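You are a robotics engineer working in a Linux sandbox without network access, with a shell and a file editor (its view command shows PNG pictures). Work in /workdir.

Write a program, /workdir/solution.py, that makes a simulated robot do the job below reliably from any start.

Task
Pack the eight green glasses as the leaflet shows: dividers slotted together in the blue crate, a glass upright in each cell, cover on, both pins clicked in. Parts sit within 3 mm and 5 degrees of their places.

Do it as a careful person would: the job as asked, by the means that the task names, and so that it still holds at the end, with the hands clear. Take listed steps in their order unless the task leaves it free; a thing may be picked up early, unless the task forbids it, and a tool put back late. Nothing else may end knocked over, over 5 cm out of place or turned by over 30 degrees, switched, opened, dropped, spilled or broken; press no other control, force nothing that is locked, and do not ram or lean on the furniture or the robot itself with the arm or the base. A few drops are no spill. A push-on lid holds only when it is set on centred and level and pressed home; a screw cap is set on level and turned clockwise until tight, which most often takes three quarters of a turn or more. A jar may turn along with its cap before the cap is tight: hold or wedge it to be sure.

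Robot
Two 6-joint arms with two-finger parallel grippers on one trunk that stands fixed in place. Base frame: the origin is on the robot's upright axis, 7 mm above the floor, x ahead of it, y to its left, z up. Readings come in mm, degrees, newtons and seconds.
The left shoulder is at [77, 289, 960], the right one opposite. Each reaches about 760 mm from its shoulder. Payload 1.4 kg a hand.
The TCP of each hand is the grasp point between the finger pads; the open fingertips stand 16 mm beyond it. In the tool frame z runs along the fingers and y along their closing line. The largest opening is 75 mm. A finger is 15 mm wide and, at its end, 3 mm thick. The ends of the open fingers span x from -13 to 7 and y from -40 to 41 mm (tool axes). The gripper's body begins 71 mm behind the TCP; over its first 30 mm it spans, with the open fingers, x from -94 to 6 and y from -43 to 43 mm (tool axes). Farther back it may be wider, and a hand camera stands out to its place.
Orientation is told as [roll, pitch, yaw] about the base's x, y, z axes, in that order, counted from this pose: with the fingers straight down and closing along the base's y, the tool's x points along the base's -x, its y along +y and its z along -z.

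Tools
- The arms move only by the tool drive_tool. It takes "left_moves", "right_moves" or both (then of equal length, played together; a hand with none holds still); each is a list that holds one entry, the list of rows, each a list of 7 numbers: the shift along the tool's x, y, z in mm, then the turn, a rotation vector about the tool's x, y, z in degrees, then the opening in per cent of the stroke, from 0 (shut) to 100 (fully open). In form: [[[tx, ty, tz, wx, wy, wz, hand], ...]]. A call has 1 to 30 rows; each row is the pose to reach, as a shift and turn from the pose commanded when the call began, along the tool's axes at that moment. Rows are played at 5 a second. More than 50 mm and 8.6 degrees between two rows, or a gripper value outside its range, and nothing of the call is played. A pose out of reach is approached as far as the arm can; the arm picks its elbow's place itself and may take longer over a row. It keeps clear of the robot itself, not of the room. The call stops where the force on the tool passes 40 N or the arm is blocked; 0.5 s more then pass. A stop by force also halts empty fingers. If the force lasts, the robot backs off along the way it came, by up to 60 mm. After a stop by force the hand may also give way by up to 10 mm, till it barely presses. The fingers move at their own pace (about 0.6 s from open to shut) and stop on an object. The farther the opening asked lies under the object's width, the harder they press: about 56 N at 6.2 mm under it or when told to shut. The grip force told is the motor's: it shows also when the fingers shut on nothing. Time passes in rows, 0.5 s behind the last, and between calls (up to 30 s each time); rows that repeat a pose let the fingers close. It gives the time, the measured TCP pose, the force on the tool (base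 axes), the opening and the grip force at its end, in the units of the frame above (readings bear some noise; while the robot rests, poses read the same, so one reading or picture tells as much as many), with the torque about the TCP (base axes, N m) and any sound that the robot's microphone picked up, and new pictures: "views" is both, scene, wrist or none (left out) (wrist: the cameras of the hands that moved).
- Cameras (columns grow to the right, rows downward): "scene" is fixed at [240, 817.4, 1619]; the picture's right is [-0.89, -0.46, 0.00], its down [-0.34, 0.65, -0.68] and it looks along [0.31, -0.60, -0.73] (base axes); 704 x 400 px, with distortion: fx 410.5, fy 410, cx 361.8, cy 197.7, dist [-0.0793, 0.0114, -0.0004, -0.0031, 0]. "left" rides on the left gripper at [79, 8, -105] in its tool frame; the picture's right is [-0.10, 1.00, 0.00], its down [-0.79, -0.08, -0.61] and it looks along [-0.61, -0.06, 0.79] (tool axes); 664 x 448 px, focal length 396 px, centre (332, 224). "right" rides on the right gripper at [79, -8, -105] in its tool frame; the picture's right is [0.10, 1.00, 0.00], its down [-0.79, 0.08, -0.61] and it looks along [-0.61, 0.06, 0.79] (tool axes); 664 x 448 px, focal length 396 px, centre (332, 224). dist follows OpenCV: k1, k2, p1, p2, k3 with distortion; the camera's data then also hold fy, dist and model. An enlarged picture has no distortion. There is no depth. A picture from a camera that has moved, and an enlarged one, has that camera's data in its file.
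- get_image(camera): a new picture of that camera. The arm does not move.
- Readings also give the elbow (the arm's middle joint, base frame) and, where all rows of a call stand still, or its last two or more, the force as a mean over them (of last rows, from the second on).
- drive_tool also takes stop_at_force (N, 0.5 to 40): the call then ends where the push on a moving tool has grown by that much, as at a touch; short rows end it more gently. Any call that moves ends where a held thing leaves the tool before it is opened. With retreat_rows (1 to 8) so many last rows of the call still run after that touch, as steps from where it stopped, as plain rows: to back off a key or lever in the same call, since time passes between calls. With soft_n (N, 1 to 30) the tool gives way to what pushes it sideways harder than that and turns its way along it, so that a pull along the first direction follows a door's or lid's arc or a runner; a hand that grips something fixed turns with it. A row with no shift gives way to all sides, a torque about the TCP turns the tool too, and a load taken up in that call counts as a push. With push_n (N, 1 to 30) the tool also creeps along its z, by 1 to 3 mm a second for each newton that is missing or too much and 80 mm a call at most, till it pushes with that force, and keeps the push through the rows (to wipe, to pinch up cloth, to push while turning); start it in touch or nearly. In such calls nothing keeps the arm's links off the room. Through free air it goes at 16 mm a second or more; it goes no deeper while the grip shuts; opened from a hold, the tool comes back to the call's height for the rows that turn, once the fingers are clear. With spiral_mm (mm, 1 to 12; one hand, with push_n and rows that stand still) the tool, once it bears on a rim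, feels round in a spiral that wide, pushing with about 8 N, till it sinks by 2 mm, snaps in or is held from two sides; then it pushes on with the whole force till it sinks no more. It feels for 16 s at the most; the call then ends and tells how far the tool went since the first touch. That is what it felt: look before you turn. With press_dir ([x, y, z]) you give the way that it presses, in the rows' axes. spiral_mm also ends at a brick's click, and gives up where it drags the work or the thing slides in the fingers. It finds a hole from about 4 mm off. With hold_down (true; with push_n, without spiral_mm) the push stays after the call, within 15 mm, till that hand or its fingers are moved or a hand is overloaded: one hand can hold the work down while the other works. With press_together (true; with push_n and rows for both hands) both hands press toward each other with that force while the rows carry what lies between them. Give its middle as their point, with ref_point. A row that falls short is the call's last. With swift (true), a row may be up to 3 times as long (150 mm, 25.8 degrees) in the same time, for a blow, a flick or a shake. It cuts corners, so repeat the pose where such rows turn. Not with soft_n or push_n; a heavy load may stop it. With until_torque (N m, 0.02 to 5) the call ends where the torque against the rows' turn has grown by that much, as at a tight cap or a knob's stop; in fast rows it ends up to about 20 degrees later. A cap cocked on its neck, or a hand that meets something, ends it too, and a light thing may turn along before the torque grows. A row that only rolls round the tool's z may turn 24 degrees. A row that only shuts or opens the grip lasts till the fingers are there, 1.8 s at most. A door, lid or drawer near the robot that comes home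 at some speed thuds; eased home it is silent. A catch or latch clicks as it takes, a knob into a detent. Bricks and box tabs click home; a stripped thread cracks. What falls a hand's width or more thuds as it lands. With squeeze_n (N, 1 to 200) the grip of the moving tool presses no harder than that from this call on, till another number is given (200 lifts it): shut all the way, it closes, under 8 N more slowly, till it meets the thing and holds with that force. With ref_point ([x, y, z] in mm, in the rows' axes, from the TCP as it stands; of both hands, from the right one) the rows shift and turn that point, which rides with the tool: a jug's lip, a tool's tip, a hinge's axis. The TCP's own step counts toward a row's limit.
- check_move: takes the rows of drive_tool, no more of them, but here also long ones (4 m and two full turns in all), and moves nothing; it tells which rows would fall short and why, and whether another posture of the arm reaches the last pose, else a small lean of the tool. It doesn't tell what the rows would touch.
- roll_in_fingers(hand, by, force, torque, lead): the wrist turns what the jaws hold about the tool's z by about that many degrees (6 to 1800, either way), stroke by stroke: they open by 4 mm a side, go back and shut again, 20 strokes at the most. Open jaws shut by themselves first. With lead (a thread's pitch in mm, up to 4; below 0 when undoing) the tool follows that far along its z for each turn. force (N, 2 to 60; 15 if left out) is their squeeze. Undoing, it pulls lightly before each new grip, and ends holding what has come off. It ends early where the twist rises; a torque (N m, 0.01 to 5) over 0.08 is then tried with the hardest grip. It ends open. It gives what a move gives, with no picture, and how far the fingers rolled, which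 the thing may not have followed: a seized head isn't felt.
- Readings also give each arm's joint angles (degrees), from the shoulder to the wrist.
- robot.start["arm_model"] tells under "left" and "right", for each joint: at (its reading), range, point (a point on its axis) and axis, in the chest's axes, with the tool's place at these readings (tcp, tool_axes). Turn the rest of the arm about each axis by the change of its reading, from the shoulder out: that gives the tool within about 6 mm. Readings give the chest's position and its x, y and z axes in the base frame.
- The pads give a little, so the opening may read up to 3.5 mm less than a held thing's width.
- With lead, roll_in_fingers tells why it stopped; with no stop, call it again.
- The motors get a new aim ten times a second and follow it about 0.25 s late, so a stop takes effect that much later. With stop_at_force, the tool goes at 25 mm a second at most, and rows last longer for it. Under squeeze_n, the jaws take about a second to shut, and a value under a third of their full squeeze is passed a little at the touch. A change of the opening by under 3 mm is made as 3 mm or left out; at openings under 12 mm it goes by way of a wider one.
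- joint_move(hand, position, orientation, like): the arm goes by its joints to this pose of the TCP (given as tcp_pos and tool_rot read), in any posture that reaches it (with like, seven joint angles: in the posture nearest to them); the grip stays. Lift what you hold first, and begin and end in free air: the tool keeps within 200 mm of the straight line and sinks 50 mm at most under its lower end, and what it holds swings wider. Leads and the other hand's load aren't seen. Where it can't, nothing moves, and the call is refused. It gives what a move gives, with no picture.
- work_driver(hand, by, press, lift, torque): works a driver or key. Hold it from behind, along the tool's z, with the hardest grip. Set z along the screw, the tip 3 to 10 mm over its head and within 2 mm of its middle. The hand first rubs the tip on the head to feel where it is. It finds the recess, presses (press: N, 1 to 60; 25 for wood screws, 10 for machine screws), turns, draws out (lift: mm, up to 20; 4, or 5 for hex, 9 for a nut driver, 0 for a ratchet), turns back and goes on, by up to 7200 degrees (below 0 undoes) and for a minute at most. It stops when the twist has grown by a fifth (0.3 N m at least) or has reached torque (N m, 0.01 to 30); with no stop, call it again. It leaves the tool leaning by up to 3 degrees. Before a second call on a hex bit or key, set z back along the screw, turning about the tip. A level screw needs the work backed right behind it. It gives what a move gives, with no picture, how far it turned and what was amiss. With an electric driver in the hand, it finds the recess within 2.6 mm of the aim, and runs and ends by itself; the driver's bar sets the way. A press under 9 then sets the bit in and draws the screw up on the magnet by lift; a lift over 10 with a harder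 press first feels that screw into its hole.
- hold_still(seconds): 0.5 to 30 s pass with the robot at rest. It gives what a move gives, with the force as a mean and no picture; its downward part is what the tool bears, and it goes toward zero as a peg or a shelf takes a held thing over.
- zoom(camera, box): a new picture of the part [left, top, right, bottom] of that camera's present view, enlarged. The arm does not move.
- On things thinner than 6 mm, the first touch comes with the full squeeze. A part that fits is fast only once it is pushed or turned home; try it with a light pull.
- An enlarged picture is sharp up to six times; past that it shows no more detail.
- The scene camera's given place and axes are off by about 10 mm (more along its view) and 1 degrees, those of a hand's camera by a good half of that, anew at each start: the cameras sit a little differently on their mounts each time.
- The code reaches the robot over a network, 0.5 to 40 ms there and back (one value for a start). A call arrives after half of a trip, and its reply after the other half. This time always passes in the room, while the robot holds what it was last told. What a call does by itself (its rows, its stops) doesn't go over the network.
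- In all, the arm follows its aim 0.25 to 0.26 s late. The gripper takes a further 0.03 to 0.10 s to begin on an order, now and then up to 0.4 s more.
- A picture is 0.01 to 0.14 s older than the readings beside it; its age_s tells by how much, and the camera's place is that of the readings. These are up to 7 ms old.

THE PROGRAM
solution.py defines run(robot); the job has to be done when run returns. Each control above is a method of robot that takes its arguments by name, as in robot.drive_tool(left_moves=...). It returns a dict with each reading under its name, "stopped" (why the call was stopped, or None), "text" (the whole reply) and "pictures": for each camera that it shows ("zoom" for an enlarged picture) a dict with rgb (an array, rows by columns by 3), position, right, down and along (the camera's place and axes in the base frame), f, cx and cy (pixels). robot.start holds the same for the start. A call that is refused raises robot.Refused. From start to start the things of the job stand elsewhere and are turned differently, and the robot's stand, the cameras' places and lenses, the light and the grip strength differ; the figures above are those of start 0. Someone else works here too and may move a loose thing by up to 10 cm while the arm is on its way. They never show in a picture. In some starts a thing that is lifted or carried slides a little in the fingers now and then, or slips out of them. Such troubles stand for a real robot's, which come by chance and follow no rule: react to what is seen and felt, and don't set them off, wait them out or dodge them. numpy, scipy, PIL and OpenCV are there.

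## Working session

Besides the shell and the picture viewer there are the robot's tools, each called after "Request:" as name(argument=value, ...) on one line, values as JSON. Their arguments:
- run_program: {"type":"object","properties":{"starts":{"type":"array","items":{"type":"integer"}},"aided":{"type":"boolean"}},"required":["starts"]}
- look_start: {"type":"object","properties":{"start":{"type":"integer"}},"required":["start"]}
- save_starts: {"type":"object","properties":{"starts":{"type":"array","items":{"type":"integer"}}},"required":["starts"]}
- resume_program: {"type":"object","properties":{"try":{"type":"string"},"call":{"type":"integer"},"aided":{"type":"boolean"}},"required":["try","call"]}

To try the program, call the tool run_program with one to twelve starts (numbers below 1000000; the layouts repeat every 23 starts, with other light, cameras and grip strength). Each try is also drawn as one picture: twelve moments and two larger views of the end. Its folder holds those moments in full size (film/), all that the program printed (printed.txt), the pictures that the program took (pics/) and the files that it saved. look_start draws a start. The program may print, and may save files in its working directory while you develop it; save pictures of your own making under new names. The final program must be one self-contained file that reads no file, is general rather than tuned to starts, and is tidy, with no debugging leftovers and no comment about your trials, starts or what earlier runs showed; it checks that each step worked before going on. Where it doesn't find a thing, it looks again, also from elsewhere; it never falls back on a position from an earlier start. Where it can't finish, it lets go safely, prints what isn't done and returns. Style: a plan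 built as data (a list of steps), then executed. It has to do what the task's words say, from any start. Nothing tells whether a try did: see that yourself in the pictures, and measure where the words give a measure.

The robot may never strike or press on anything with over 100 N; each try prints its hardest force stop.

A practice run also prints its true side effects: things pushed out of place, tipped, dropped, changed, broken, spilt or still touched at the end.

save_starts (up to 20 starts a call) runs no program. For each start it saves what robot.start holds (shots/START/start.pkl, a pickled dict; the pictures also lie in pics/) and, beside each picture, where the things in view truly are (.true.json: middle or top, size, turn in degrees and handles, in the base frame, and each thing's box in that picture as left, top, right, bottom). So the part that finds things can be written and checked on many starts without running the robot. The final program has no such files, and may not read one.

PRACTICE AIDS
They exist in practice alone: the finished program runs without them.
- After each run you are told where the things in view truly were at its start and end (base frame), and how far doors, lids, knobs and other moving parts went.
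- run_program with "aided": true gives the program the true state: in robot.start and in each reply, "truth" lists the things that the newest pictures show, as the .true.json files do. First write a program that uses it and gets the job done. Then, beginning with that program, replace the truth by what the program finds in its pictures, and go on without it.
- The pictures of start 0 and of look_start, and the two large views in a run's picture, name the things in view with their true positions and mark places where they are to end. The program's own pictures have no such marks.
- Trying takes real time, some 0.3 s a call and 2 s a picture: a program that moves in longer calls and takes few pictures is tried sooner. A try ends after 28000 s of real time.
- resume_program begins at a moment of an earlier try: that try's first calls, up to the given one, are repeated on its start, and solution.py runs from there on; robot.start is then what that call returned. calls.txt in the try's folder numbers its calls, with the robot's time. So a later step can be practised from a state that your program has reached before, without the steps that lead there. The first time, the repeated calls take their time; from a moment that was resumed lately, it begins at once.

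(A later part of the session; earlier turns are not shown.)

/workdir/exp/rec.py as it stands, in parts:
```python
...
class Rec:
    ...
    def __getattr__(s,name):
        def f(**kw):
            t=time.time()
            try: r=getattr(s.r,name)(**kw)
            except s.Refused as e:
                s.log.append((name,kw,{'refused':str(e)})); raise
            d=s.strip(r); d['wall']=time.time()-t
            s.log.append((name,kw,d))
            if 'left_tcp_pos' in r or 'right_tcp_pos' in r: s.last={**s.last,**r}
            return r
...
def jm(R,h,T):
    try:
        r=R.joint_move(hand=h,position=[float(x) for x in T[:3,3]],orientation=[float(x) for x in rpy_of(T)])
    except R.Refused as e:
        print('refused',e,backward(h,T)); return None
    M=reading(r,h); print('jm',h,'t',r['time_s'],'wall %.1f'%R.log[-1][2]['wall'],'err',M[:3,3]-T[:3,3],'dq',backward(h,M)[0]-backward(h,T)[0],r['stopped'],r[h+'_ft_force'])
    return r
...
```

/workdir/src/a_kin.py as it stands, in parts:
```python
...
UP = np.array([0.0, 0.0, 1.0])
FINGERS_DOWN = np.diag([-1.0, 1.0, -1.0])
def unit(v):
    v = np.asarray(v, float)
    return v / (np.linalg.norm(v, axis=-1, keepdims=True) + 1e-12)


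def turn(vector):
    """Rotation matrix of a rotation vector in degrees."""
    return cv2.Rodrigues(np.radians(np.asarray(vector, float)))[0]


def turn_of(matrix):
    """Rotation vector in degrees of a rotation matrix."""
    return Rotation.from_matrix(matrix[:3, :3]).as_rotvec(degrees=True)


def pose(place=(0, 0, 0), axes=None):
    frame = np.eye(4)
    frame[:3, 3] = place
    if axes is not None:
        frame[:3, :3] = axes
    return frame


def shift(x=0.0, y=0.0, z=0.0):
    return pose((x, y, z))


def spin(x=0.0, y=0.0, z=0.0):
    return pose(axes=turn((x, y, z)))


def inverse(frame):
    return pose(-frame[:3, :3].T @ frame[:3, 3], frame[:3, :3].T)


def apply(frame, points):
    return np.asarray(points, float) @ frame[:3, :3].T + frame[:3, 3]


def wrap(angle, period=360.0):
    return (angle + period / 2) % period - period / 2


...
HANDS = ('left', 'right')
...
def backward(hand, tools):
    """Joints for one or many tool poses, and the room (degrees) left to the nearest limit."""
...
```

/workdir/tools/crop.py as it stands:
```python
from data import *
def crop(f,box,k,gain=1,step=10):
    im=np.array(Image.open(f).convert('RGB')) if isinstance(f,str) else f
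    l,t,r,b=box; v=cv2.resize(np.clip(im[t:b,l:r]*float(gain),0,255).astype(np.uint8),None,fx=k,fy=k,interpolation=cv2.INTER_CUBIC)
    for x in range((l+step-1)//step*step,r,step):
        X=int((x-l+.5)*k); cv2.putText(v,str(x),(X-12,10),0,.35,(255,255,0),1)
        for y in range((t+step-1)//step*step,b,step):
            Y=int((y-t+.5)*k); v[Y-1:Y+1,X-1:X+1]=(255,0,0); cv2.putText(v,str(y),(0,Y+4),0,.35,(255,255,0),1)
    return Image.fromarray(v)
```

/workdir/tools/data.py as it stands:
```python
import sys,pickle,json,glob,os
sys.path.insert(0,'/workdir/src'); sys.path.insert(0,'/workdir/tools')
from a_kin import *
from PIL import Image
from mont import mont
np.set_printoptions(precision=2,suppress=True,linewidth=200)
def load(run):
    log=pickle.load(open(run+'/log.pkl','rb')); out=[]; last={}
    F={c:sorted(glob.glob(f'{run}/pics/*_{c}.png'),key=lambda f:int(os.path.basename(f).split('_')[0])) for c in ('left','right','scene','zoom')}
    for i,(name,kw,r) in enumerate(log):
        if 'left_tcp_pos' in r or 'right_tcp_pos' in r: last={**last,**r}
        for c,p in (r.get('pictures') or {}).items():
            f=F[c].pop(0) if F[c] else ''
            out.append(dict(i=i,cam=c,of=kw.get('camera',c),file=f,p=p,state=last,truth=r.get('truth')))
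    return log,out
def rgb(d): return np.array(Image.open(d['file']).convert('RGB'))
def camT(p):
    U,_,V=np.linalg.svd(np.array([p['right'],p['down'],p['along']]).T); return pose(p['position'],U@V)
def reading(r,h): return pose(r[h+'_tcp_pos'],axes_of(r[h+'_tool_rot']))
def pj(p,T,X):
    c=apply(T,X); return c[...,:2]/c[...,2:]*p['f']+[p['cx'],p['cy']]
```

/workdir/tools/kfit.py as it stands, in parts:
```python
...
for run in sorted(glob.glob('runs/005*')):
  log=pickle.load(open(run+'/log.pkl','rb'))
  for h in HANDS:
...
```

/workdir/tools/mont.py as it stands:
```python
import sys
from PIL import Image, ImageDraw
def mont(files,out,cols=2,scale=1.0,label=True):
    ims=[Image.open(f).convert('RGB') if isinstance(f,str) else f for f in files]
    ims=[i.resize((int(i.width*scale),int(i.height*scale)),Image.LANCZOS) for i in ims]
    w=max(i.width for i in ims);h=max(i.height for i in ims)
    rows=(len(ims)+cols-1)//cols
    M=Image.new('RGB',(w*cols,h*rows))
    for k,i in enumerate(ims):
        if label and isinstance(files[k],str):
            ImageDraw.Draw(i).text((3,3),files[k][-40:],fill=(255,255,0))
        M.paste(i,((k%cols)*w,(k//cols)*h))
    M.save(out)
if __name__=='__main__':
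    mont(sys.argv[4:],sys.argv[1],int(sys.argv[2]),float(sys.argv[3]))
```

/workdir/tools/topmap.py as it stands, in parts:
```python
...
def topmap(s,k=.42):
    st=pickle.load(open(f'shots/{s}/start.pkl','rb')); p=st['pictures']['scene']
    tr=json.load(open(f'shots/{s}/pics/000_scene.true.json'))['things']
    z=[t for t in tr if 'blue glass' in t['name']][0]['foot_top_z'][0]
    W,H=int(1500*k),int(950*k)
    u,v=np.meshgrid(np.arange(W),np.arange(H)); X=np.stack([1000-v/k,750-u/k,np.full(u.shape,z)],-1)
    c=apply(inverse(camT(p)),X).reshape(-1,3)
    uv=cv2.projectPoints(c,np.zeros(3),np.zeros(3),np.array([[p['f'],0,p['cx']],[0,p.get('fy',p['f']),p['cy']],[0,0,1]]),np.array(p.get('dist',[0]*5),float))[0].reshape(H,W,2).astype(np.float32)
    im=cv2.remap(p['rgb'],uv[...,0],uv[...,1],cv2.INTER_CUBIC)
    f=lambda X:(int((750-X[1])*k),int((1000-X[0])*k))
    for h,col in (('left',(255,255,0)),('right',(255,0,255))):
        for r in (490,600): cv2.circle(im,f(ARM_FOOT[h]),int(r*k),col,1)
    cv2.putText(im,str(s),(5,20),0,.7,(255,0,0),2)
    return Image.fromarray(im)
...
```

View /workdir/view/a.png

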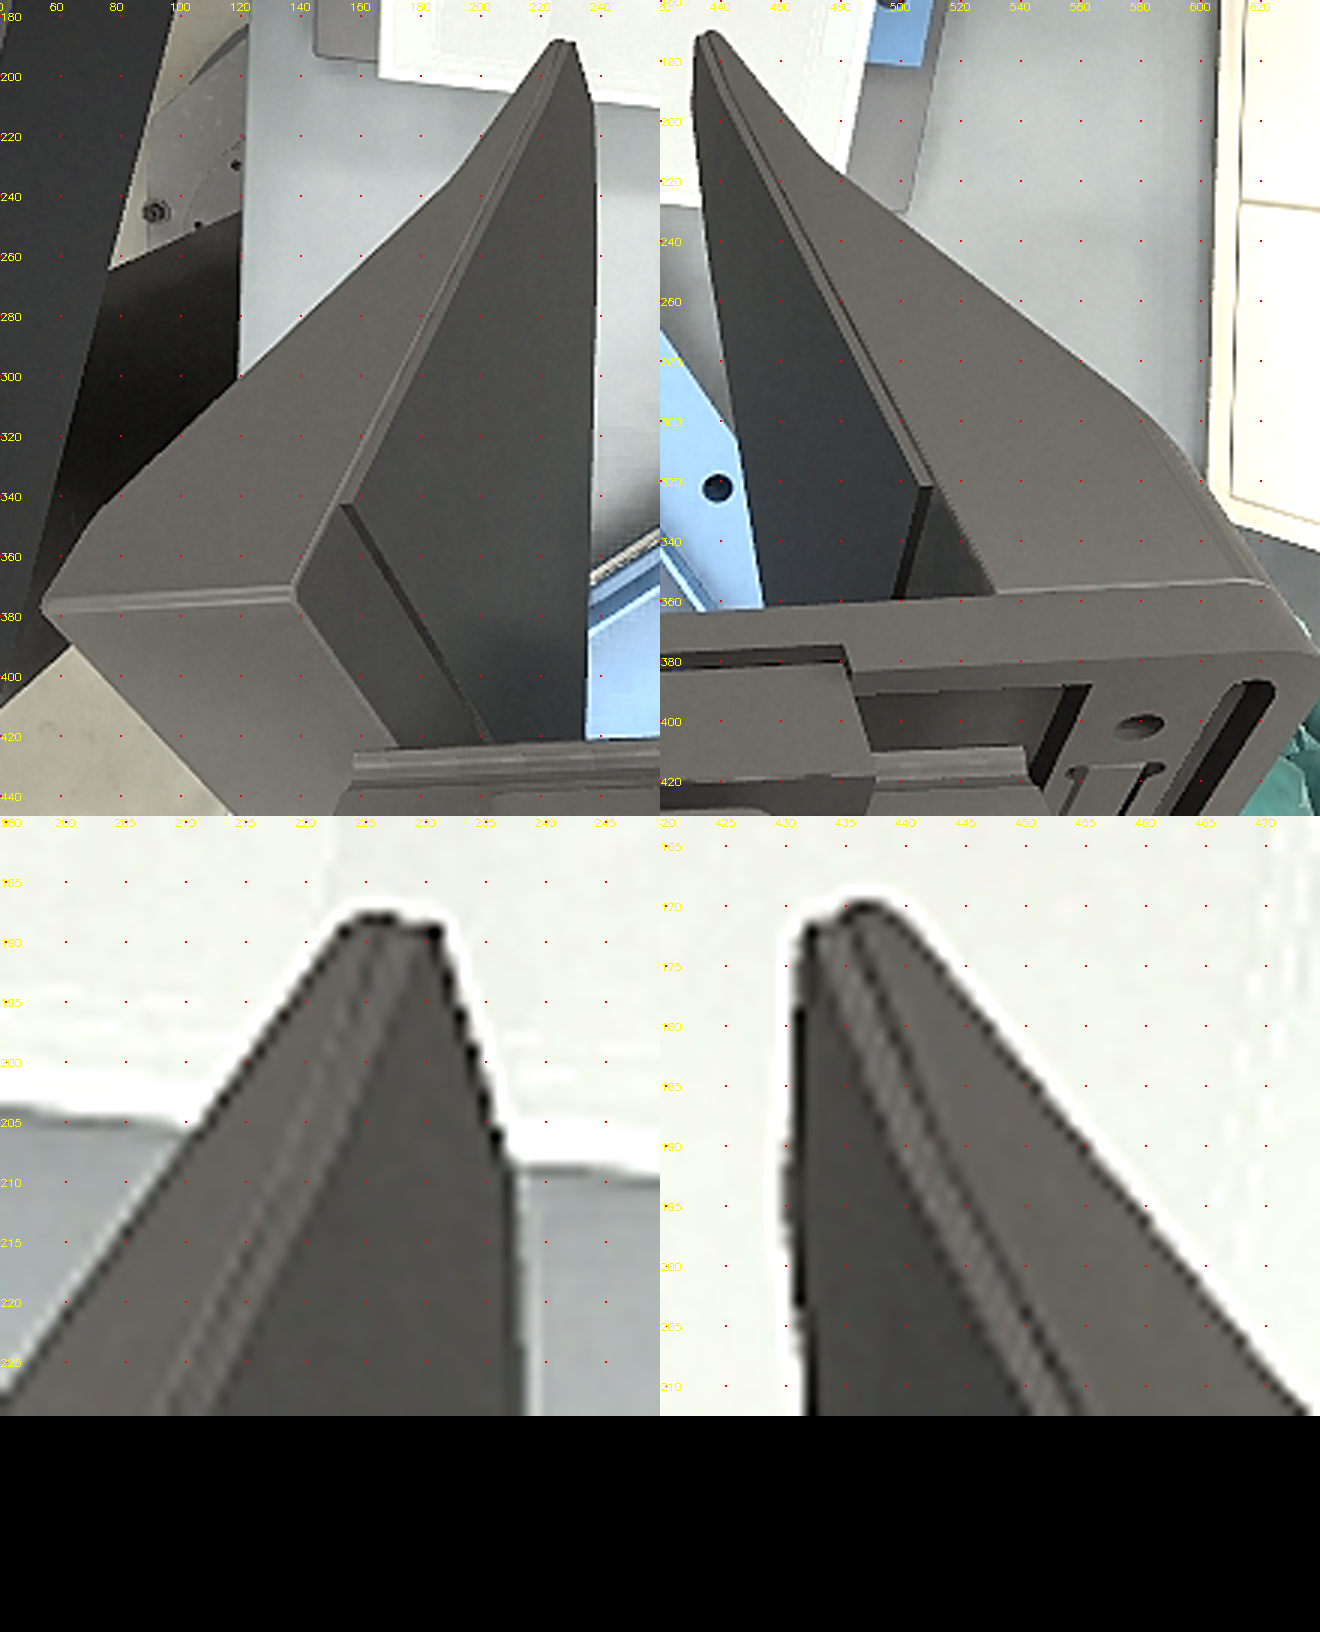

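```bash
cd /workdir && python - <<'EOF'
import sys; sys.path.insert(0,'tools')
from crop import *
from scipy.optimize import least_squares
M0=pose((78.76,6.52,-104.81),turn((-28.44,-31.38,91.77)))
p=dict(f=396.5,cx=331.5,cy=223.5)
obs=np.array([(230.7,188.5),(431.5,171.2),(157.5,342.5),(506,321.5)])
def f(x):
    M=pose(M0[:3,3]+x[:3],turn(x[3:6])@M0[:3,:3])
    X=[(6,-37.5,16),(6,37.5,16),(x[7]+6,-37.5,x[6]),(x[7]+6,37.5,x[6])]
    return np.r_[(pj(p,inverse(M),X)-obs).ravel()/.4,x[3:6]/.5]
s=least_squares(f,[0,0,0,0,0,0,-55,0]);x=s.x;print(x,s.fun)
M=pose(M0[:3,3]+x[:3],turn(x[3:6])@M0[:3,:3])
def back(uv,ax,val):
    d=M[:3,:3]@np.array([(uv[0]-331.5)/396.5,(uv[1]-223.5)/396.5,1]); return M[:3,3]+d*(val-M[ax,3])/d[ax]
for uv in [(222.5,188.7),(195,226.5),(188,237),(119,301),(76,342),(54,376),(138,373),(440,171),(473,211.5),(480,218),(575,292),(590,307),(622,355),(533,357),(420,363.5),(340,370),(158,425),(260,420)]: print('front',uv,back(uv,0,6))
for uv in [(237,208),(238.3,228),(238,280),(235.5,400)]: print('L',uv,back(uv,1,-37.5))
for uv in [(430.3,192),(431.3,212),(437,250),(454,362)]: print('R',uv,back(uv,1,37.5))
EOF
```

```text
[  4.27   0.54  -5.67  -0.31   0.    -0.3  -57.51   6.95] [ 0.31 -0.98  0.62  0.89 -0.18  0.88 -0.36 -0.8  -0.62  0.   -0.61]
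front (222.5, 188.7) [  6.   -40.71  16.07]
front (195, 226.5) [  6.   -45.16  -6.47]
front (188, 237) [  6.   -46.   -11.84]
front (119, 301) [  6.   -57.78 -37.73]
front (76, 342) [  6.   -63.25 -50.49]
front (54, 376) [  6.   -63.69 -59.65]
front (138, 373) [  6.   -43.65 -60.14]
front (440, 171) [ 6.   40.48 15.91]
front (473, 211.5) [ 6.   45.07 -9.92]
front (480, 218) [  6.    46.18 -13.46]
front (575, 292) [  6.    59.47 -44.99]
front (590, 307) [  6.    60.59 -49.75]
front (622, 355) [  6.    60.57 -62.51]
front (533, 357) [  6.    42.83 -61.8 ]
front (420, 363.5) [  6.    19.18 -61.81]
front (340, 370) [  6.     2.   -62.26]
front (158, 425) [  6.   -34.81 -72.14]
front (260, 420) [  6.   -14.08 -72.18]
L (237, 208) [ -3.5  -37.5   16.37]
L (238.3, 228) [ -9.53 -37.5   11.32]
L (238, 280) [-21.62 -37.5   -5.07]
L (235.5, 400) [-44.59 -37.5  -39.71]
R (430.3, 192) [-2.96 37.5  15.99]
R (431.3, 212) [-9.6  37.5  12.14]
R (437, 250) [-17.74  37.5   -0.61]
R (454, 362) [-38.56  37.5  -33.82]
```

```bash
cd /workdir && cat > tools/reach.py <<'EOF'
from data import *
import itertools
def tr(s): 
    out=json.load(open(f'shots/{s}/pics/000_scene.true.json'))['things']
    for c in ('left','right'):
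        for t in json.load(open(f'shots/{s}/pics/000_{c}.true.json'))['things']:
            if all(t['centre']!=o['centre'] for o in out): out.append(t)
    return out
def T_(t,top=True): return pose((*t['centre'][:2],t['foot_top_z'][1 if top else 0]),turn((0,0,t['yaw'])))
D=pose(axes=FINGERS_DOWN)
def fam(offs,leans,flips=(0,180)):
    k=list(itertools.product(offs,leans,flips)); return np.array([shift(o)@spin(0,0,f)@spin(0,l,0)@D for o,l,f in k]),np.array(k)
LE=range(-50,51,5)
FL,FS,FC,FG=fam(range(-100,101,20),LE),fam(range(-44,45,11),LE),fam((-20,0,20),LE),fam((0,),LE,range(0,360,10))
def ok(h,T,G): return (backward(h,T@G)[1]>1)&(backward(h,shift(z=45)@T@G)[1]>1)
def need(h,A,B,F):
    m=ok(h,A,F[0])&(ok(h,B,F[0])|ok(h,B@spin(z=180),F[0])); 
    if not m.any(): return 99
    return abs(F[1][m][:,1]).min()
def gl(h,A):
    m=ok(h,A,FG[0]); return set(FG[1][m][:,1])
def ev(t,C):
    L=T_([a for a in t if 'long div' in a['name']][0]); S=[L@shift(75,42),L@shift(-75,42),L@shift(0,84)]
    cov=[a for a in t if 'cover' in a['name']]; V=T_(cov[0]) if cov else L@shift(0,-96,20)
    N=np.array([[need('left',s,C@shift(x,0,56)@spin(z=90),FS) for x in (-64,0,64)] for s in S])
    sh=min((sorted([N[i,p[i]] for i in range(3)])[::-1] for p in itertools.permutations(range(3))))
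    mn=lambda s:min([abs(a) for a in s],default=99)
    cells=sorted([mn(gl('right',C@shift(x,y,68))) for x in (-96,-32,32,96) for y in (-30,30)])
    pins=[''.join(h[0] for h in HANDS if 45 in gl(h,C@shift(x,0,55))) +'/'+''.join(h[0] for h in HANDS if -50 in gl(h,C@shift(x,0,55))) for x in (-152,152)]
    return need('left',L,C@shift(z=56),FL),sh,need('left',V,C@shift(z=100),FC),cells[-3:],sorted(mn(gl('right',T_(a))) for a in t if 'dessert' in a['name'])[-3:],pins
if __name__=='__main__':
  for s in range(20):
    t=tr(s); c=[a for a in t if 'blue glass' in a['name']][0]
    try: print(s,c['centre'][:2],c['yaw'],*[np.array(x) for x in ev(t,T_(c,False))])
    except IndexError: print(s,'missing')
EOF
python tools/reach.py
```

```text
0 [490.0, 68.0] -131.0 0 [0 0 0] 0 [35 45 50] [25 30 35] ['l/l' 'lr/lr']
1 [477.0, -85.0] 0.0 5 [45 20  5] 30 [ 0  5 20] [0 0 0] ['lr/lr' 'r/r']
2 [444.0, 17.0] 1.0 0 [0 0 0] 0 [ 5 15 30] [ 0  0 20] ['lr/lr' 'l/lr']
3 [387.0, 21.0] 82.0 0 [0 0 0] 0 [ 0  0 15] [ 0  0 15] ['lr/lr' 'lr/lr']
4 [397.0, 205.0] 55.0 0 [0 0 0] 0 [40 99 99] [15 25 25] ['lr/lr' 'l/l']
5 [432.0, -42.0] -179.0 0 [15  0  0] 10 [ 0  0 10] [0 0 0] ['r/lr' 'lr/lr']
6 [488.0, 59.0] 176.0 0 [25  5  0] 5 [35 35 45] [0 0 0] ['/lr' 'lr/lr']
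7 [469.0, 109.0] 6.0 0 [0 0 0] 0 [35 40 50] [ 5 10 30] ['lr/lr' 'l/l']
8 [398.0, 163.0] 7.0 0 [0 0 0] 0 [35 40 50] [ 0 15 15] ['lr/lr' 'l/l']
9 [417.0, -93.0] -143.0 99 [10  5  5] 99 [0 0 0] [0 0 0] ['lr/lr' 'lr/lr']
10 [426.0, 0.0] 93.0 0 [5 0 0] 0 [ 0  0 10] [ 0 10 10] ['lr/lr' 'lr/lr']
11 [513.0, 107.0] 171.0 0 [99  0  0] 5 [45 45 99] [25 40 99] ['/l' 'lr/lr']
12 [491.0, 45.0] -96.0 0 [10  0  0] 0 [30 35 45] [0 0 0] ['l/lr' 'lr/lr']
13 [484.0, 236.0] 149.0 0 [10  0  0] 0 [99 99 99] [25 35 35] ['l/l' 'l/lr']
14 [425.0, 174.0] 117.0 0 [0 0 0] 0 [40 40 50] [35 35 35] ['lr/lr' 'l/lr']
15 [538.0, -241.0] 144.0 40 [99 99 99] 99 [ 0  5 20] [ 0 15 15] ['r/r' 'lr/lr']
16 [422.0, 201.0] -33.0 0 [0 0 0] 0 [45 45 45] [25 30 35] ['l/lr' 'l/lr']
17 [482.0, -47.0] 129.0 0 [99 99  0] 20 [0 0 5] [15 20 35] ['r/r' 'lr/lr']
18 [463.0, 153.0] -1.0 0 [0 0 0] 0 [45 45 99] [30 40 45] ['lr/lr' 'l/l']
19 [427.0, 33.0] -177.0 0 [0 0 0] 0 [ 5 15 25] [0 0 0] ['l/lr' 'lr/lr']
```

```bash
cd /workdir && cat > tools/reach2.py <<'EOF'
from reach import *
def ev2(L,V,C):
    S=[L@shift(75,42),L@shift(-75,42),L@shift(0,84)]
    a=need('left',L,C@shift(z=56),FL)
    if a>60: return 99,
    N=np.array([[need('left',s,C@shift(x,0,56)@spin(z=90),FS) for x in (-64,0,64)] for s in S])
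    sh=min(max([N[i,p[i]] for i in range(3)]) for p in itertools.permutations(range(3)))
    return a,sh,min(need(h,V,C@shift(z=100),FC) for h in HANDS)
for s in (15,17,1,9,11):
    t=tr(s); c=[a for a in t if 'blue glass' in a['name']][0]; C0=T_(c,False)
    L=T_([a for a in t if 'long div' in a['name']][0]); V=T_([a for a in t if 'cover' in a['name']][0])
    R=pose((*L[:2,3],C0[2,3]),L[:3,:3]); print(s,'rack',L[:2,3],turn_of(L)[2],'crate in rack',(inverse(R)@C0)[:2,3],wrap(turn_of(inverse(R)@C0)[2],180))
    print(' things',[tuple(apply(inverse(R),a['centre'])[:2].astype(int).tolist()) for a in t if 'dessert' in a['name'] or 'pin' in a['name']])
    out=[]
    for x in (-160,-130,-100,-70,-40):
        for yaw in range(-90,90,15):
            ext=135*abs(np.sin(np.radians(yaw)))+67*abs(np.cos(np.radians(yaw)))
            for dy in (10,40):
                y=-175-ext-dy; r=ev2(L,V,R@shift(x,y)@spin(z=yaw)); out.append((int(max(r)),x,int(y),yaw,np.array(r).tolist()))
    out.sort(); print(out[:3]); 
    for x in (-130,-100,-70,-40): print('   ',[o for o in out if o[1]==x][:2])
EOF
python tools/reach2.py
```

```text
15 rack [614. 148.] -12.999999999999998 crate in rack [  13.45 -396.13] -23.0
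 things [(109, -599), (109, -679), (-83, -548), (33, -586), (29, -678), (29, -758), (-134, -742), (-50, -678), (115, -739), (-154, -681)]
[(35, -160, -350, -90, [5, 35, 30]), (35, -160, -332, 75, [10, 35, 35]), (35, -160, -320, -90, [0, 35, 25])]
    [(35, -130, -320, -90, [10, 35, 30]), (35, -130, -314, 15, [5, 35, 30])]
    [(35, -100, -284, 15, [10, 35, 30]), (40, -100, -320, -90, [20, 35, 40])]
    [(45, -70, -284, 15, [15, 45, 40]), (50, -70, -314, 15, [25, 50, 45])]
    [(99, -40, -365, -60, [25, 99, 50]), (99, -40, -365, 60, [99])]
17 rack [494. 349.] 0.0 crate in rack [ -12. -396.] -50.99999999999997
 things [(126, -633), (132, -701), (158, -778), (43, -631), (52, -711), (62, -790), (-75, -650), (-27, -720), (7, -773), (-92, -765)]
[(0, -160, -365, -60, [0, 0, 0]), (0, -160, -365, 60, [0, 0, 0]), (0, -160, -362, -75, [0, 0, 0])]
    [(0, -130, -365, -60, [0, 0, 0]), (0, -130, -365, 60, [0, 0, 0])]
    [(0, -100, -365, -60, [0, 0, 0]), (0, -100, -365, 60, [0, 0, 0])]
    [(0, -70, -365, 60, [0, 0, 0]), (0, -70, -362, -75, [0, 0, 0])]
    [(0, -40, -357, 45, [0, 0, 0]), (0, -40, -335, 60, [0, 0, 0])]
1 rack [543. 263.] -7.0 crate in rack [ -23.1  -353.45] 7.0
 things [(93, -618), (105, -523), (90, -796), (-18, -526), (17, -644), (3, -785), (-67, -618), (-66, -699), (-151, -630), (-188, -656)]
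[(15, -160, -365, 60, [0, 15, 0]), (15, -160, -362, -75, [0, 15, 0]), (15, -160, -362, 75, [0, 15, 0])]
    [(15, -130, -365, 60, [0, 15, 0]), (15, -130, -362, -75, [0, 15, 5])]
    [(15, -100, -362, 75, [0, 15, 0]), (15, -100, -350, -90, [0, 15, 10])]
    [(15, -70, -332, -75, [0, 15, 10]), (15, -70, -332, 75, [0, 15, 15])]
    [(20, -40, -320, -90, [0, 20, 20]), (20, -40, -310, 30, [0, 15, 20])]
9 rack [504. 255.] -14.000000000000002 crate in rack [  -0.23 -358.71] 50.99999999999997
 things [(126, -607), (123, -687), (121, -767), (-4, -608), (43, -684), (56, -753), (-104, -697), (-30, -728), (-156, -814), (-73, -610)]
[(5, -160, -365, -60, [0, 5, 0]), (5, -160, -365, 60, [0, 5, 0]), (5, -160, -362, -75, [0, 5, 0])]
    [(5, -130, -365, -60, [0, 5, 0]), (5, -130, -365, 60, [0, 5, 0])]
    [(5, -100, -365, -60, [0, 5, 0]), (5, -100, -365, 60, [0, 5, 0])]
    [(5, -70, -365, -60, [0, 5, 5]), (5, -70, -365, 60, [0, 5, 0])]
    [(5, -40, -365, 60, [0, 5, 0]), (5, -40, -362, 75, [0, 5, 0])]
11 rack [441. 444.] 16.0 crate in rack [ -23.68 -343.79] -25.00000000000003
 things [(10, -529), (39, -738), (120, -617), (-14, -606), (-19, -686), (-182, -695), (-153, -590), (-100, -680), (-91, -584), (-195, -783)]
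[(0, -160, -365, -60, [0, 0, 0]), (0, -160, -365, 60, [0, 0, 0]), (0, -160, -362, -75, [0, 0, 0])]
    [(0, -130, -365, -60, [0, 0, 0]), (0, -130, -365, 60, [0, 0, 0])]
    [(0, -100, -365, -60, [0, 0, 0]), (0, -100, -365, 60, [0, 0, 0])]
    [(0, -70, -365, 60, [0, 0, 0]), (0, -70, -362, -75, [0, 0, 0])]
    [(0, -40, -365, 60, [0, 0, 0]), (0, -40, -357, 45, [0, 0, 0])]
```

```bash
cd /workdir
cat > src/b_shapes.py <<'EOF'

# ---------------------------------------------------------------- shapes
# A shape tells which of its edges an eye sees. An edge sample is a point, the edge's direction,
# the side on which its cue is the stronger, and that cue.

Edges = namedtuple('Edges', 'points along side cue')
ANY, BRIGHT, BLUE, YELLOW, RED, GREEN, RIM = range(7)
CUE_WEIGHTS = np.array([[0, 0, 0, 0], [0.58, 0.58, 0.58, 0], [-0.8, 0, 0.8, 0], [0.4, 0.3, -0.7, 0],
                        [0.6, -0.3, -0.3, 0], [0, 0, 0, 1], [0, 0, 0, 1]], np.float32)


def join(groups):
    return Edges(*(np.concatenate(column) for column in zip(*groups)))


def keep(edges, chosen):
    return Edges(*(column[chosen] for column in edges))


def line(start, end, side, cue, step=4.5):
    start, end = np.array(start, float), np.array(end, float)
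    count = max(1, round(np.linalg.norm(end - start) / step))
    points = start + np.outer((np.arange(count) + 0.5) / count, end - start)
    return Edges(points, np.tile(unit(end - start), (count, 1)), np.tile(side, (count, 1)), np.full(count, cue))


def circle(centre, radius, sign, cue, count):
    angle = (np.arange(count) + 0.5) * 2 * np.pi / count
    out = np.stack([np.cos(angle), np.sin(angle), 0 * angle], 1)
    return Edges(centre + radius * out, np.cross(UP, out), sign * out, np.full(count, cue))


def mirrored(edges, *axes):
    for axis in axes:
        flip = 1 - 2 * np.eye(3)[axis]
        edges = join([edges, Edges(edges.points * flip, edges.along * flip, edges.side * flip, edges.cue)])
    return edges


def corners(low, high):
    return np.array(list(itertools.product(*zip(low, high))), float)


def unhidden(edges, eye, blocks):
    """The edge samples whose line of sight passes through none of the boxes."""
    sight = unit(eye - edges.points)[:, None] + 1e-9
    near = (blocks[:, 0] + 0.05 - edges.points[:, None]) / sight
    far = (blocks[:, 1] - 0.05 - edges.points[:, None]) / sight
    enter, leave = np.minimum(near, far).max(-1), np.maximum(near, far).min(-1)
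    return keep(edges, ~(leave > np.maximum(enter, 0) + 0.1).any(1))


def paired(*blocks):
    """Boxes (low, high) and their twins half a turn round."""
    blocks = np.array(blocks, float)
    return np.sort(np.concatenate([blocks, blocks * [-1, -1, 1]]), axis=1)


class Boxy:
    """Straight edges, hidden by the part's own boxes."""

    def __init__(self, edges, blocks):
        self.edges, self.blocks = edges, blocks

    def __call__(self, eye):
        return unhidden(self.edges, eye, self.blocks)


class Plate:
    """The silhouette of an anticlockwise (x, z) outline with some thickness along y."""

    def __init__(self, outline, half, cue):
        points = np.array([(x, 0.0, z) for x, z in outline])
        ahead = np.roll(points, -1, 0)
        normals = unit(np.cross([0, 1, 0], ahead - points))
        thick = np.array([0.0, half, 0.0])
        groups, faces = [], []
        for start, end, normal, before in zip(points, ahead, normals, np.roll(normals, 1, 0)):
            step = 5.0 if abs(normal[2]) > 0.9 else 2.0
            for a, b, other, gap in ((start + thick, end + thick, unit(thick), step),
                                     (start - thick, end - thick, -unit(thick), step),
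                                     (start - thick * 0.6, start + thick * 0.6, before, 1.0)):
                if other is not before or np.cross(normal, before)[1] > 0:
                    groups.append(line(a, b, -normal - other, cue, gap))
                    faces += [(normal, other)] * len(groups[-1].cue)
        self.edges, self.faces = join(groups), np.array(faces)

    def __call__(self, eye):
        facing = np.einsum('nkj,nj->nk', self.faces, eye - self.edges.points)
        return keep(self.edges, facing.prod(1) < 0)


def limbs(low, high, eye, cue, step):
    """The two contour lines of a cone between the (z, radius) pairs."""
    slope = (high[1] - low[1]) / (high[0] - low[0])
    cosine = (low[1] + slope * (eye[2] - low[0])) / (math.hypot(eye[0], eye[1]) + 1e-9)
    found = []
    for sign in (1, -1) if abs(cosine) < 1 else ():
        angle = math.atan2(eye[1], eye[0]) + sign * math.acos(cosine)
        out = np.array([math.cos(angle), math.sin(angle), 0.0])
        found.append(line(out * low[1] + UP * low[0], out * high[1] + UP * high[0], -out, cue, step))
    return found


class Turned:
    """The silhouette of an opaque body with a (z, radius) profile."""

    def __init__(self, profile, cue):
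        self.profile, self.cue = np.array(profile, float), cue
        self.rings = join([circle(UP * z, r, -1, cue, int(r * 4)) for z, r in profile])
        self.levels = np.arange(profile[0][0], profile[-1][0] + 0.01, 0.5)
        self.radii = np.interp(self.levels, *self.profile.T)

    def __call__(self, eye):
        groups = [self.rings]
        for low, high in zip(self.profile[:-1], self.profile[1:]):
            groups += limbs(low, high, eye, self.cue, 1.5) if high[0] - low[0] > 1 else []
        edges = join(groups)
        depths = np.array([0.7, 1.5, 2.5, 4, 6, 8, 11, 14, 18, 22, 27, 32, 38])
        passed = edges.points[:, None] + unit(eye - edges.points)[:, None] * np.r_[depths, -depths][:, None]
        inside = np.hypot(passed[..., 0], passed[..., 1]) < np.interp(passed[..., 2], *self.profile.T, 0, 0) - 0.08
        return keep(edges, ~inside.any(1))


# The crate's frame is at the middle of its underside, x along its length.
CRATE_LENGTH, CRATE_BODY, CRATE_WIDTH = 165.5, 135.5, 67.3
INNER_LENGTH, INNER_WIDTH, LIP = 126.4, 58.4, 2.2
FLOOR, FLANGE_LOW, LEDGE, CRATE_TOP = 4.0, 24.2, 36.0, 46.0
HOLE = 152.4


def crate_shapes():
    flange = mirrored(join([
        line((CRATE_LENGTH, 0, LEDGE), (CRATE_LENGTH, CRATE_WIDTH - 2, LEDGE), UP, ANY),
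        line((CRATE_BODY + 2, CRATE_WIDTH, LEDGE), (CRATE_LENGTH - 2, CRATE_WIDTH, LEDGE), UP, ANY, 3),
        line((CRATE_LENGTH, 0, FLANGE_LOW), (CRATE_LENGTH, CRATE_WIDTH - 2, FLANGE_LOW), UP, ANY, 8),
        line((CRATE_BODY + 2, CRATE_WIDTH, FLANGE_LOW), (CRATE_LENGTH - 2, CRATE_WIDTH, FLANGE_LOW), UP, ANY, 6),
        line((CRATE_LENGTH, CRATE_WIDTH, FLANGE_LOW + 2), (CRATE_LENGTH, CRATE_WIDTH, LEDGE - 2), UP, ANY)]), 0, 1)
    holes = mirrored(circle(np.array([HOLE, 0, LEDGE]), 4.25, 1, BRIGHT, 12), 0)
    lip = mirrored(join([
        line((INNER_LENGTH, 8, CRATE_TOP), (INNER_LENGTH, INNER_WIDTH - 2, CRATE_TOP), (1, 0, 0), BRIGHT, 5),
        line((8, INNER_WIDTH, CRATE_TOP), (56, INNER_WIDTH, CRATE_TOP), (0, 1, 0), BRIGHT, 5),
        line((72, INNER_WIDTH, CRATE_TOP), (124, INNER_WIDTH, CRATE_TOP), (0, 1, 0), BRIGHT, 5),
        line((INNER_LENGTH + LIP, 0, CRATE_TOP), (INNER_LENGTH + LIP, 56, CRATE_TOP), (-1, 0, 0), BRIGHT, 10),
        line((0, INNER_WIDTH + LIP, CRATE_TOP), (124, INNER_WIDTH + LIP, CRATE_TOP), (0, -1, 0), BRIGHT, 10)]), 0, 1)
    floor = mirrored(join([
        line((INNER_LENGTH, 10, FLOOR), (INNER_LENGTH, INNER_WIDTH - 6, FLOOR), (-1, 0, 0), BRIGHT, 7),
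        line((10, INNER_WIDTH, FLOOR), (54, INNER_WIDTH, FLOOR), (0, -1, 0), BRIGHT, 7),
        line((74, INNER_WIDTH, FLOOR), (120, INNER_WIDTH, FLOOR), (0, -1, 0), BRIGHT, 7)]), 0, 1)
    walls = paired(((INNER_LENGTH, -CRATE_WIDTH, FLANGE_LOW), (CRATE_LENGTH, CRATE_WIDTH, LEDGE)),
                   ((INNER_LENGTH, -CRATE_WIDTH, 0), (CRATE_BODY, CRATE_WIDTH, LEDGE)),
                   ((-CRATE_BODY, INNER_WIDTH, 0), (CRATE_BODY, CRATE_WIDTH, LEDGE)),
                   ((INNER_LENGTH, -INNER_WIDTH - LIP, 0), (INNER_LENGTH + LIP, INNER_WIDTH + LIP, CRATE_TOP)),
                   ((-INNER_LENGTH - LIP, INNER_WIDTH, 0), (INNER_LENGTH + LIP, INNER_WIDTH + LIP, CRATE_TOP)))
    return Boxy(join([flange, holes, lip, floor]), walls), Boxy(join([flange, holes, lip]), walls)


EMPTY_CRATE, FILLED_CRATE = crate_shapes()

# One finger's outline in the tool frame, y counted outward from its pad.
FINGER_FRONT = np.array([(4.7, 0, 16), (4.7, 3.1, 16), (7.0, 7.4, -9), (7.4, 8.4, -13.5), (10.2, 20.5, -44),
                         (11.0, 24.5, -53), (11.8, 25, -65)])
FINGER_BACK = np.array([(4.7, 0, 16), (-4.5, 0, 16), (-10.8, 0, 11.8), (-21, 0, -3), (-43, 0, -37), (-62, 0, -62)])


def finger_edges(width):
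    groups = [line(a, b, (0, 1, 1), BRIGHT, 0.5 if k == 0 else 1.5)
              for k, (a, b) in enumerate(zip(FINGER_FRONT[:4], FINGER_FRONT[1:5]))]
    groups += [line(a, b, (-1, -1, 1), BRIGHT, 1.5) for a, b in zip(FINGER_BACK[:4], FINGER_BACK[1:5])]
    edges = join(groups)
    return mirrored(edges._replace(points=edges.points + [0, width / 2, 0]), 1)


def gripper_hulls(width):
    """Convex pieces of the gripper that its own camera sees."""
    pieces = [np.r_[FINGER_FRONT[:4], FINGER_BACK[:4]], np.r_[FINGER_FRONT[3:], FINGER_BACK[3:], [(11.8, 0, -65)]]]
    hulls = [(piece + [0, width / 2, 0]) * [1, sign, 1] for piece in pieces for sign in (1, -1)]
    return hulls + [corners((-20, width / 2 - 37, -80), (12, width / 2 + 25, -64)),
                    corners((-20, -44, -85), (8, 44, -71))]
EOF
cat > src/c_vision.py <<'EOF'

# ---------------------------------------------------------------- pictures

Fit = namedtuple('Fit', 'frame share count sureness')


class Picture:
    """A white-balanced picture from a hand's camera, whose pose in the room is `eye`."""

    def __init__(self, data, eye, gains):
        self.rgb = np.asarray(data['rgb'])
        self.focal, self.centre = data['f'], np.array([data['cx'], data['cy']]) - 0.5
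        self.eye, self.gains = eye, np.float32(gains)
        self.clear = np.zeros(self.rgb.shape[:2], np.uint8)
        self.clear[3:-3, 3:-3] = 1

    def project(self, points):
        seen = apply(inverse(self.eye), points)
        return seen[..., :2] / np.maximum(seen[..., 2:], 5.0) * self.focal + self.centre

    def rays(self, pixels):
        flat = (np.asarray(pixels, float) - self.centre) / self.focal
        return unit(np.concatenate([flat, np.ones_like(flat[..., :1])], -1) @ self.eye[:3, :3].T)

    def hide(self, hulls, margin=5):
        """Marks what lies behind these convex bodies as not seen."""
        for hull in hulls:
            outline = cv2.convexHull(np.round(self.project(hull)).astype(np.int32))
            cv2.fillConvexPoly(self.clear, outline, 0)
            cv2.polylines(self.clear, [outline], True, 0, 2 * margin)

    def sees(self, points):
        return sample(self.clear, self.project(points), cv2.INTER_NEAREST) > 0

    def colours(self, pixels):
        """Red, green, blue and the glasses' tint at these pixels."""
        rgb = sample(as_float(self), pixels)
        red, green, blue = np.moveaxis(np.log(rgb + 10), -1, 0)
        return np.concatenate([rgb, 200 * np.clip(green - np.maximum(red, (red + blue) / 2), 0, 1)[..., None]], -1)


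@lru_cache(maxsize=6)
def as_float(picture):
    return picture.rgb * picture.gains


@lru_cache(maxsize=40)
def mask(picture, colour):
    """Where the picture has this colour."""
    red, green, blue = cv2.split(cv2.log(cv2.GaussianBlur(as_float(picture), (0, 0), 0.8) + 10))
    if colour == 'blue':
        found = (blue - red > 0.33) & (blue - green > 0.13)
    elif colour == 'yellow':
        found = (green - blue > 0.5) & (red > green) & (red - green < 0.45)
    elif colour == 'red':
        found = (red - green > 0.5) & (green - blue < 0.3)
    elif colour == 'teal':
        found = (green - red > 0.3) & (green - blue < 0.35 * (green - red)) & (blue - green < 0.1)
    else:
        found = (green - red > 0.1) & (green - (red + blue) / 2 > 0.09) & (green - blue > 0.35 * (green - red))
    return found.astype(np.uint8)


def sample(image, pixels, how=cv2.INTER_LINEAR):
    pixels = np.asarray(pixels, np.float32)
    if not pixels.size:
        return np.zeros(pixels.shape[:-1] + image.shape[2:], image.dtype)
    rows = pixels.reshape(len(pixels) if pixels.ndim > 2 else 1, -1, 2)
    return cv2.remap(image, rows, None, how).reshape(pixels.shape[:-1] + image.shape[2:])


def seek_edges(picture, shape, frame, reach):
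    """Looks across each visible edge of the shape for that edge in the picture.

    Gives the points whose edge was found, its pixel and its normal there, and how many were sought.
    """
    edges = shape(apply(inverse(frame), picture.eye[:3, 3]))
    edges = keep(edges, picture.sees(apply(frame, edges.points)))
    if len(edges.cue) < 4:
        return None
    pixels = picture.project(apply(frame, edges.points))
    along = unit(picture.project(apply(frame, edges.points + 0.1 * edges.along)) - pixels)
    normal = along[:, ::-1] * [-1, 1]
    normal[((picture.project(apply(frame, edges.points + 0.1 * edges.side)) - pixels) * normal).sum(1) < 0] *= -1
    rim = int(np.clip(3.6 * picture.focal / np.linalg.norm(apply(frame, edges.points[0]) - picture.eye[:3, 3]), 4, 14))
    offsets = np.arange(-round(2 * reach) - rim, round(2 * reach) + rim + 1) / 2
    spots = pixels[:, None] + normal[:, None] * offsets[:, None]
    profile = sum(picture.colours(spots + k * along[:, None]) for k in (-1.2, 0, 1.2)) / 3

    def moved(by):
        return profile[:, rim + by:profile.shape[1] - rim + by]

    step = moved(2) - moved(-2)
    strength = np.einsum('nmc,nc->nm', step, CUE_WEIGHTS[edges.cue])
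    strength[edges.cue == ANY] = np.linalg.norm(step[edges.cue == ANY, :, :3], axis=2)
    if RIM in edges.cue:
        core = np.mean([moved(k) for k in range(-(rim // 3), rim // 3 + 1)], 0)
        strength[edges.cue == RIM] = (core - (moved(rim) + moved(-rim)) / 2)[edges.cue == RIM, :, 3]
    offsets = offsets[rim:-rim]
    middle = strength[:, 1:-1]
    peaks = (middle >= strength[:, :-2]) & (middle > strength[:, 2:]) & (middle > 7)
    merit = np.sqrt(np.where(peaks, middle, 0)) * np.exp(-0.5 * (offsets[1:-1] / reach) ** 2)
    found = np.flatnonzero(peaks.any(1))
    best = merit[found].argmax(1) + 1
    before, top, after = (strength[found, best + k] for k in (-1, 0, 1))
    offset = offsets[best] + 0.25 * (before - after) / (before - 2 * top + after)
    return edges.points[found], pixels[found] + normal[found] * offset[:, None], normal[found], len(pixels)


def nudge(change):
    return pose(change[:3], turn(change[3:]))


def difference(frame, other):
    """Shift and turn that lead from one frame to the other, in the first one's axes."""
    step = inverse(frame) @ other
    return np.r_[step[:3, 3], np.degrees(cv2.Rodrigues(step[:3, :3])[0].ravel())]


def misfit(picture, frame, points, pixels, normal):
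    """How far the edges lie from where they were found, and how that changes with the frame."""
    local = inverse(picture.eye) @ frame
    seen = apply(local, points)
    scale = picture.focal / seen[:, 2:]
    error = ((pixels - seen[:, :2] * scale - picture.centre) * normal).sum(1)
    slope = np.c_[normal, -(normal * seen[:, :2]).sum(1) / seen[:, 2]] * scale @ local[:3, :3]
    return error, np.c_[slope, np.radians(np.cross(points, slope))]


def fit(pictures, shape, guess, freedom, reaches=(12, 7, 4, 2.5), start=None):
    """Moves the shape onto its edges in the pictures; `freedom` is how far the guess may be off."""
    frame = guess if start is None else start
    prior = np.diag(1 / np.square(np.asarray(freedom, float)))
    for reach in reaches:
        found = [(p, seek_edges(p, shape, frame, reach)) for p in pictures]
        found = [(p, edges) for p, edges in found if edges]
        if not found:
            return Fit(guess, 0.0, 0, prior)
        for _ in range(4):
            error, slope = map(np.concatenate, zip(*(misfit(p, frame, *edges[:3]) for p, edges in found)))
            weighted = slope.T / (1 + (3 * error / reach) ** 2) ** 2 * (2.5 / reach) ** 2
            sureness = weighted @ slope + prior
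            frame = frame @ nudge(np.linalg.solve(sureness, weighted @ error - prior @ difference(guess, frame)))
    count = int((abs(error) < 0.4 * reach).sum())
    return Fit(frame, count / sum(edges[3] for _, edges in found), count, sureness)
EOF
sed -i '1,5d' src/a_kin.py && cat > src/_head.py <<'EOF'
"""Packs eight glasses: dividers into the crate, a glass into each cell, cover on, both pins in."""
import itertools
import math
from collections import namedtuple
from functools import lru_cache

import cv2
import numpy as np
from scipy import ndimage
from scipy.spatial.transform import Rotation
EOF
cat > tools/lib.py <<'EOF'
import sys,pickle,json,glob,os,time
os.environ.setdefault('OMP_NUM_THREADS','1'); os.environ.setdefault('OPENBLAS_NUM_THREADS','1')
sys.path.insert(0,'/workdir/tools')
for _f in sorted(glob.glob('/workdir/src/*.py')): exec(compile(open(_f).read(),_f,'exec'))
from PIL import Image
from mont import mont
np.set_printoptions(precision=2,suppress=True,linewidth=200)
def load(run):
    log=pickle.load(open(run+'/log.pkl','rb')); out=[]; last={}
    F={c:sorted(glob.glob(f'{run}/pics/*_{c}.png'),key=lambda f:int(os.path.basename(f).split('_')[0])) for c in ('left','right','scene','zoom')}
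    for i,(name,kw,r) in enumerate(log):
        if 'left_tcp_pos' in r or 'right_tcp_pos' in r: last={**last,**r}
        for c,p in (r.get('pictures') or {}).items():
            f=F[c].pop(0) if F[c] else ''
            out.append(dict(i=i,cam=c,of=kw.get('camera',c),file=f,p=p,state=last,truth=r.get('truth')))
    return log,out
def rgb(d): return np.array(Image.open(d['file']).convert('RGB'))
def camT(p):
    U,_,V=np.linalg.svd(np.array([p['right'],p['down'],p['along']]).T); return pose(p['position'],U@V)
def draw(pic,items,z=1,box=None,clear=False,text=None):
    im=np.clip(as_float(pic),0,255).astype(np.uint8)
    if clear: im=np.where(pic.clear[...,None]>0,im,im//2+np.uint8([60,0,60]))
    l,t,r,b=box or (0,0,664,448)
    v=cv2.resize(im[t:b,l:r],None,fx=z,fy=z,interpolation=cv2.INTER_CUBIC)
    for k,(shape,T) in enumerate(items):
        e=shape(apply(inverse(T),pic.eye[:3,3])); X=apply(T,e.points)
        for u in pic.project(X):
            x,y=((u-[l,t]+.5)*z-.5).round().astype(int)
            if 0<=x<v.shape[1] and 0<=y<v.shape[0]: v[y:y+2,x:x+2]=(255,0,255) if e.cue[0]!=RED else (0,255,255)
    if text: cv2.putText(v,text,(4,14),0,.5,(255,255,0),1)
    return Image.fromarray(v)
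EOF
cat > tools/t_fing.py <<'EOF'
from lib import *
MOUNT={'left':pose((78.76,6.52,-104.81),turn((-28.44,-31.38,91.77))),'right':pose((79.5,-7.53,-105.55),turn((-30.56,-27.72,81.10)))}
res=[];ims=[];R={}
for s in sorted(map(int,os.listdir('shots'))):
    st=pickle.load(open(f'shots/{s}/start.pkl','rb'))
    for h in HANDS:
        p=Picture(st['pictures'][h],MOUNT[h],(1,1,1)); E=finger_edges(75); sh=lambda eye:E
        f=max((fit([p],sh,np.eye(4),(10,10,10,.7,.7,.7),(16,10,6,3,2),start=pose(MOUNT[h][:3,2]*d)) for d in (-12,0,12)),key=lambda f:f.share)
        d=difference(MOUNT[h],inverse(f.frame)@MOUNT[h]); res.append([f.share,*d])
        if f.share>.5:
            e=seek_edges(p,sh,f.frame,3); er,J=misfit(p,f.frame,*e[:3])
            for X,a,j in zip(e[0],er,J): R.setdefault(tuple(X.round(1).tolist()),[]).append(a/np.linalg.norm(j[:3]))
        if len(ims)<2: p.hide([apply(f.frame,H) for H in gripper_hulls(75)]); ims.append(draw(p,[(sh,f.frame)],clear=True))
res=np.array(res);print(np.sort(res[:,0]));g=res[res[:,0]>.5];print(g.mean(0),g.std(0))
for k,v in list(R.items())[::6]: print(k,'%.2f'%np.median(v),end='; ')
mont(ims,'view/a.png',2)
EOF
python tools/t_fing.py
```

```text
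[0.08 0.27 0.29 0.31 0.31 0.32 0.33 0.33 0.33 0.34 0.36 0.36 0.38 0.39 0.4  0.52 0.53 0.53 0.54 0.54 0.54 0.55 0.55 0.55 0.55 0.55 0.57 0.57 0.57 0.57 0.58 0.58 0.58 0.58 0.59 0.59 0.59 0.59 0.59
 0.6  0.6  0.6  0.61 0.62 0.62 0.62 0.63 0.64]
[ 0.58  0.11 -4.66  3.81 -0.91  0.14 -0.12] [0.03 3.32 3.34 7.2  0.53 0.43 0.53]
(4.7, 37.8, 16.0) 0.23; (5.4, 42.0, 7.9) 0.53; (6.3, 43.5, -0.9) 0.13; (7.1, 45.1, -9.8) -0.04; (7.8, 47.8, -18.4) 0.00; (9.9, 56.6, -40.5) -0.47; (-3.7, 37.5, 16.0) 0.49; (-11.2, 37.5, 11.2) -0.17; (-16.3, 37.5, 3.8) 0.05; (-21.4, 37.5, -3.6) 0.04; (-26.3, 37.5, -11.2) 0.01; (-31.2, 37.5, -18.7) 0.00; (-36.1, 37.5, -26.3) -0.03; (-41.0, 37.5, -33.9) -0.05; (5.6, -42.2, 6.4) 0.46; (6.4, -43.8, -2.4) 0.10; (7.2, -45.4, -11.2) -0.02; (8.0, -48.4, -19.7) -0.11; (8.7, -51.7, -28.1) -0.41; (9.5, -55.0, -36.4) -0.37; (-8.9, -37.5, 13.1) -0.01; (-16.3, -37.5, 3.8) 0.10; (-21.4, -37.5, -3.6) 0.04; (-26.3, -37.5, -11.2) 0.01; (-31.2, -37.5, -18.7) -0.05; (-36.1, -37.5, -26.3) -0.09; (-41.0, -37.5, -33.9) -0.09; (8.9, 52.2, -29.4) -0.42; (-41.8, 37.5, -35.1) -0.03; (-0.7, -37.5, 16.0) 0.33; (4.7, 39.8, 16.0) 0.87; (4.7, -39.3, 16.0) 0.90; (9.6, -55.5, -37.8) -0.43; 
```

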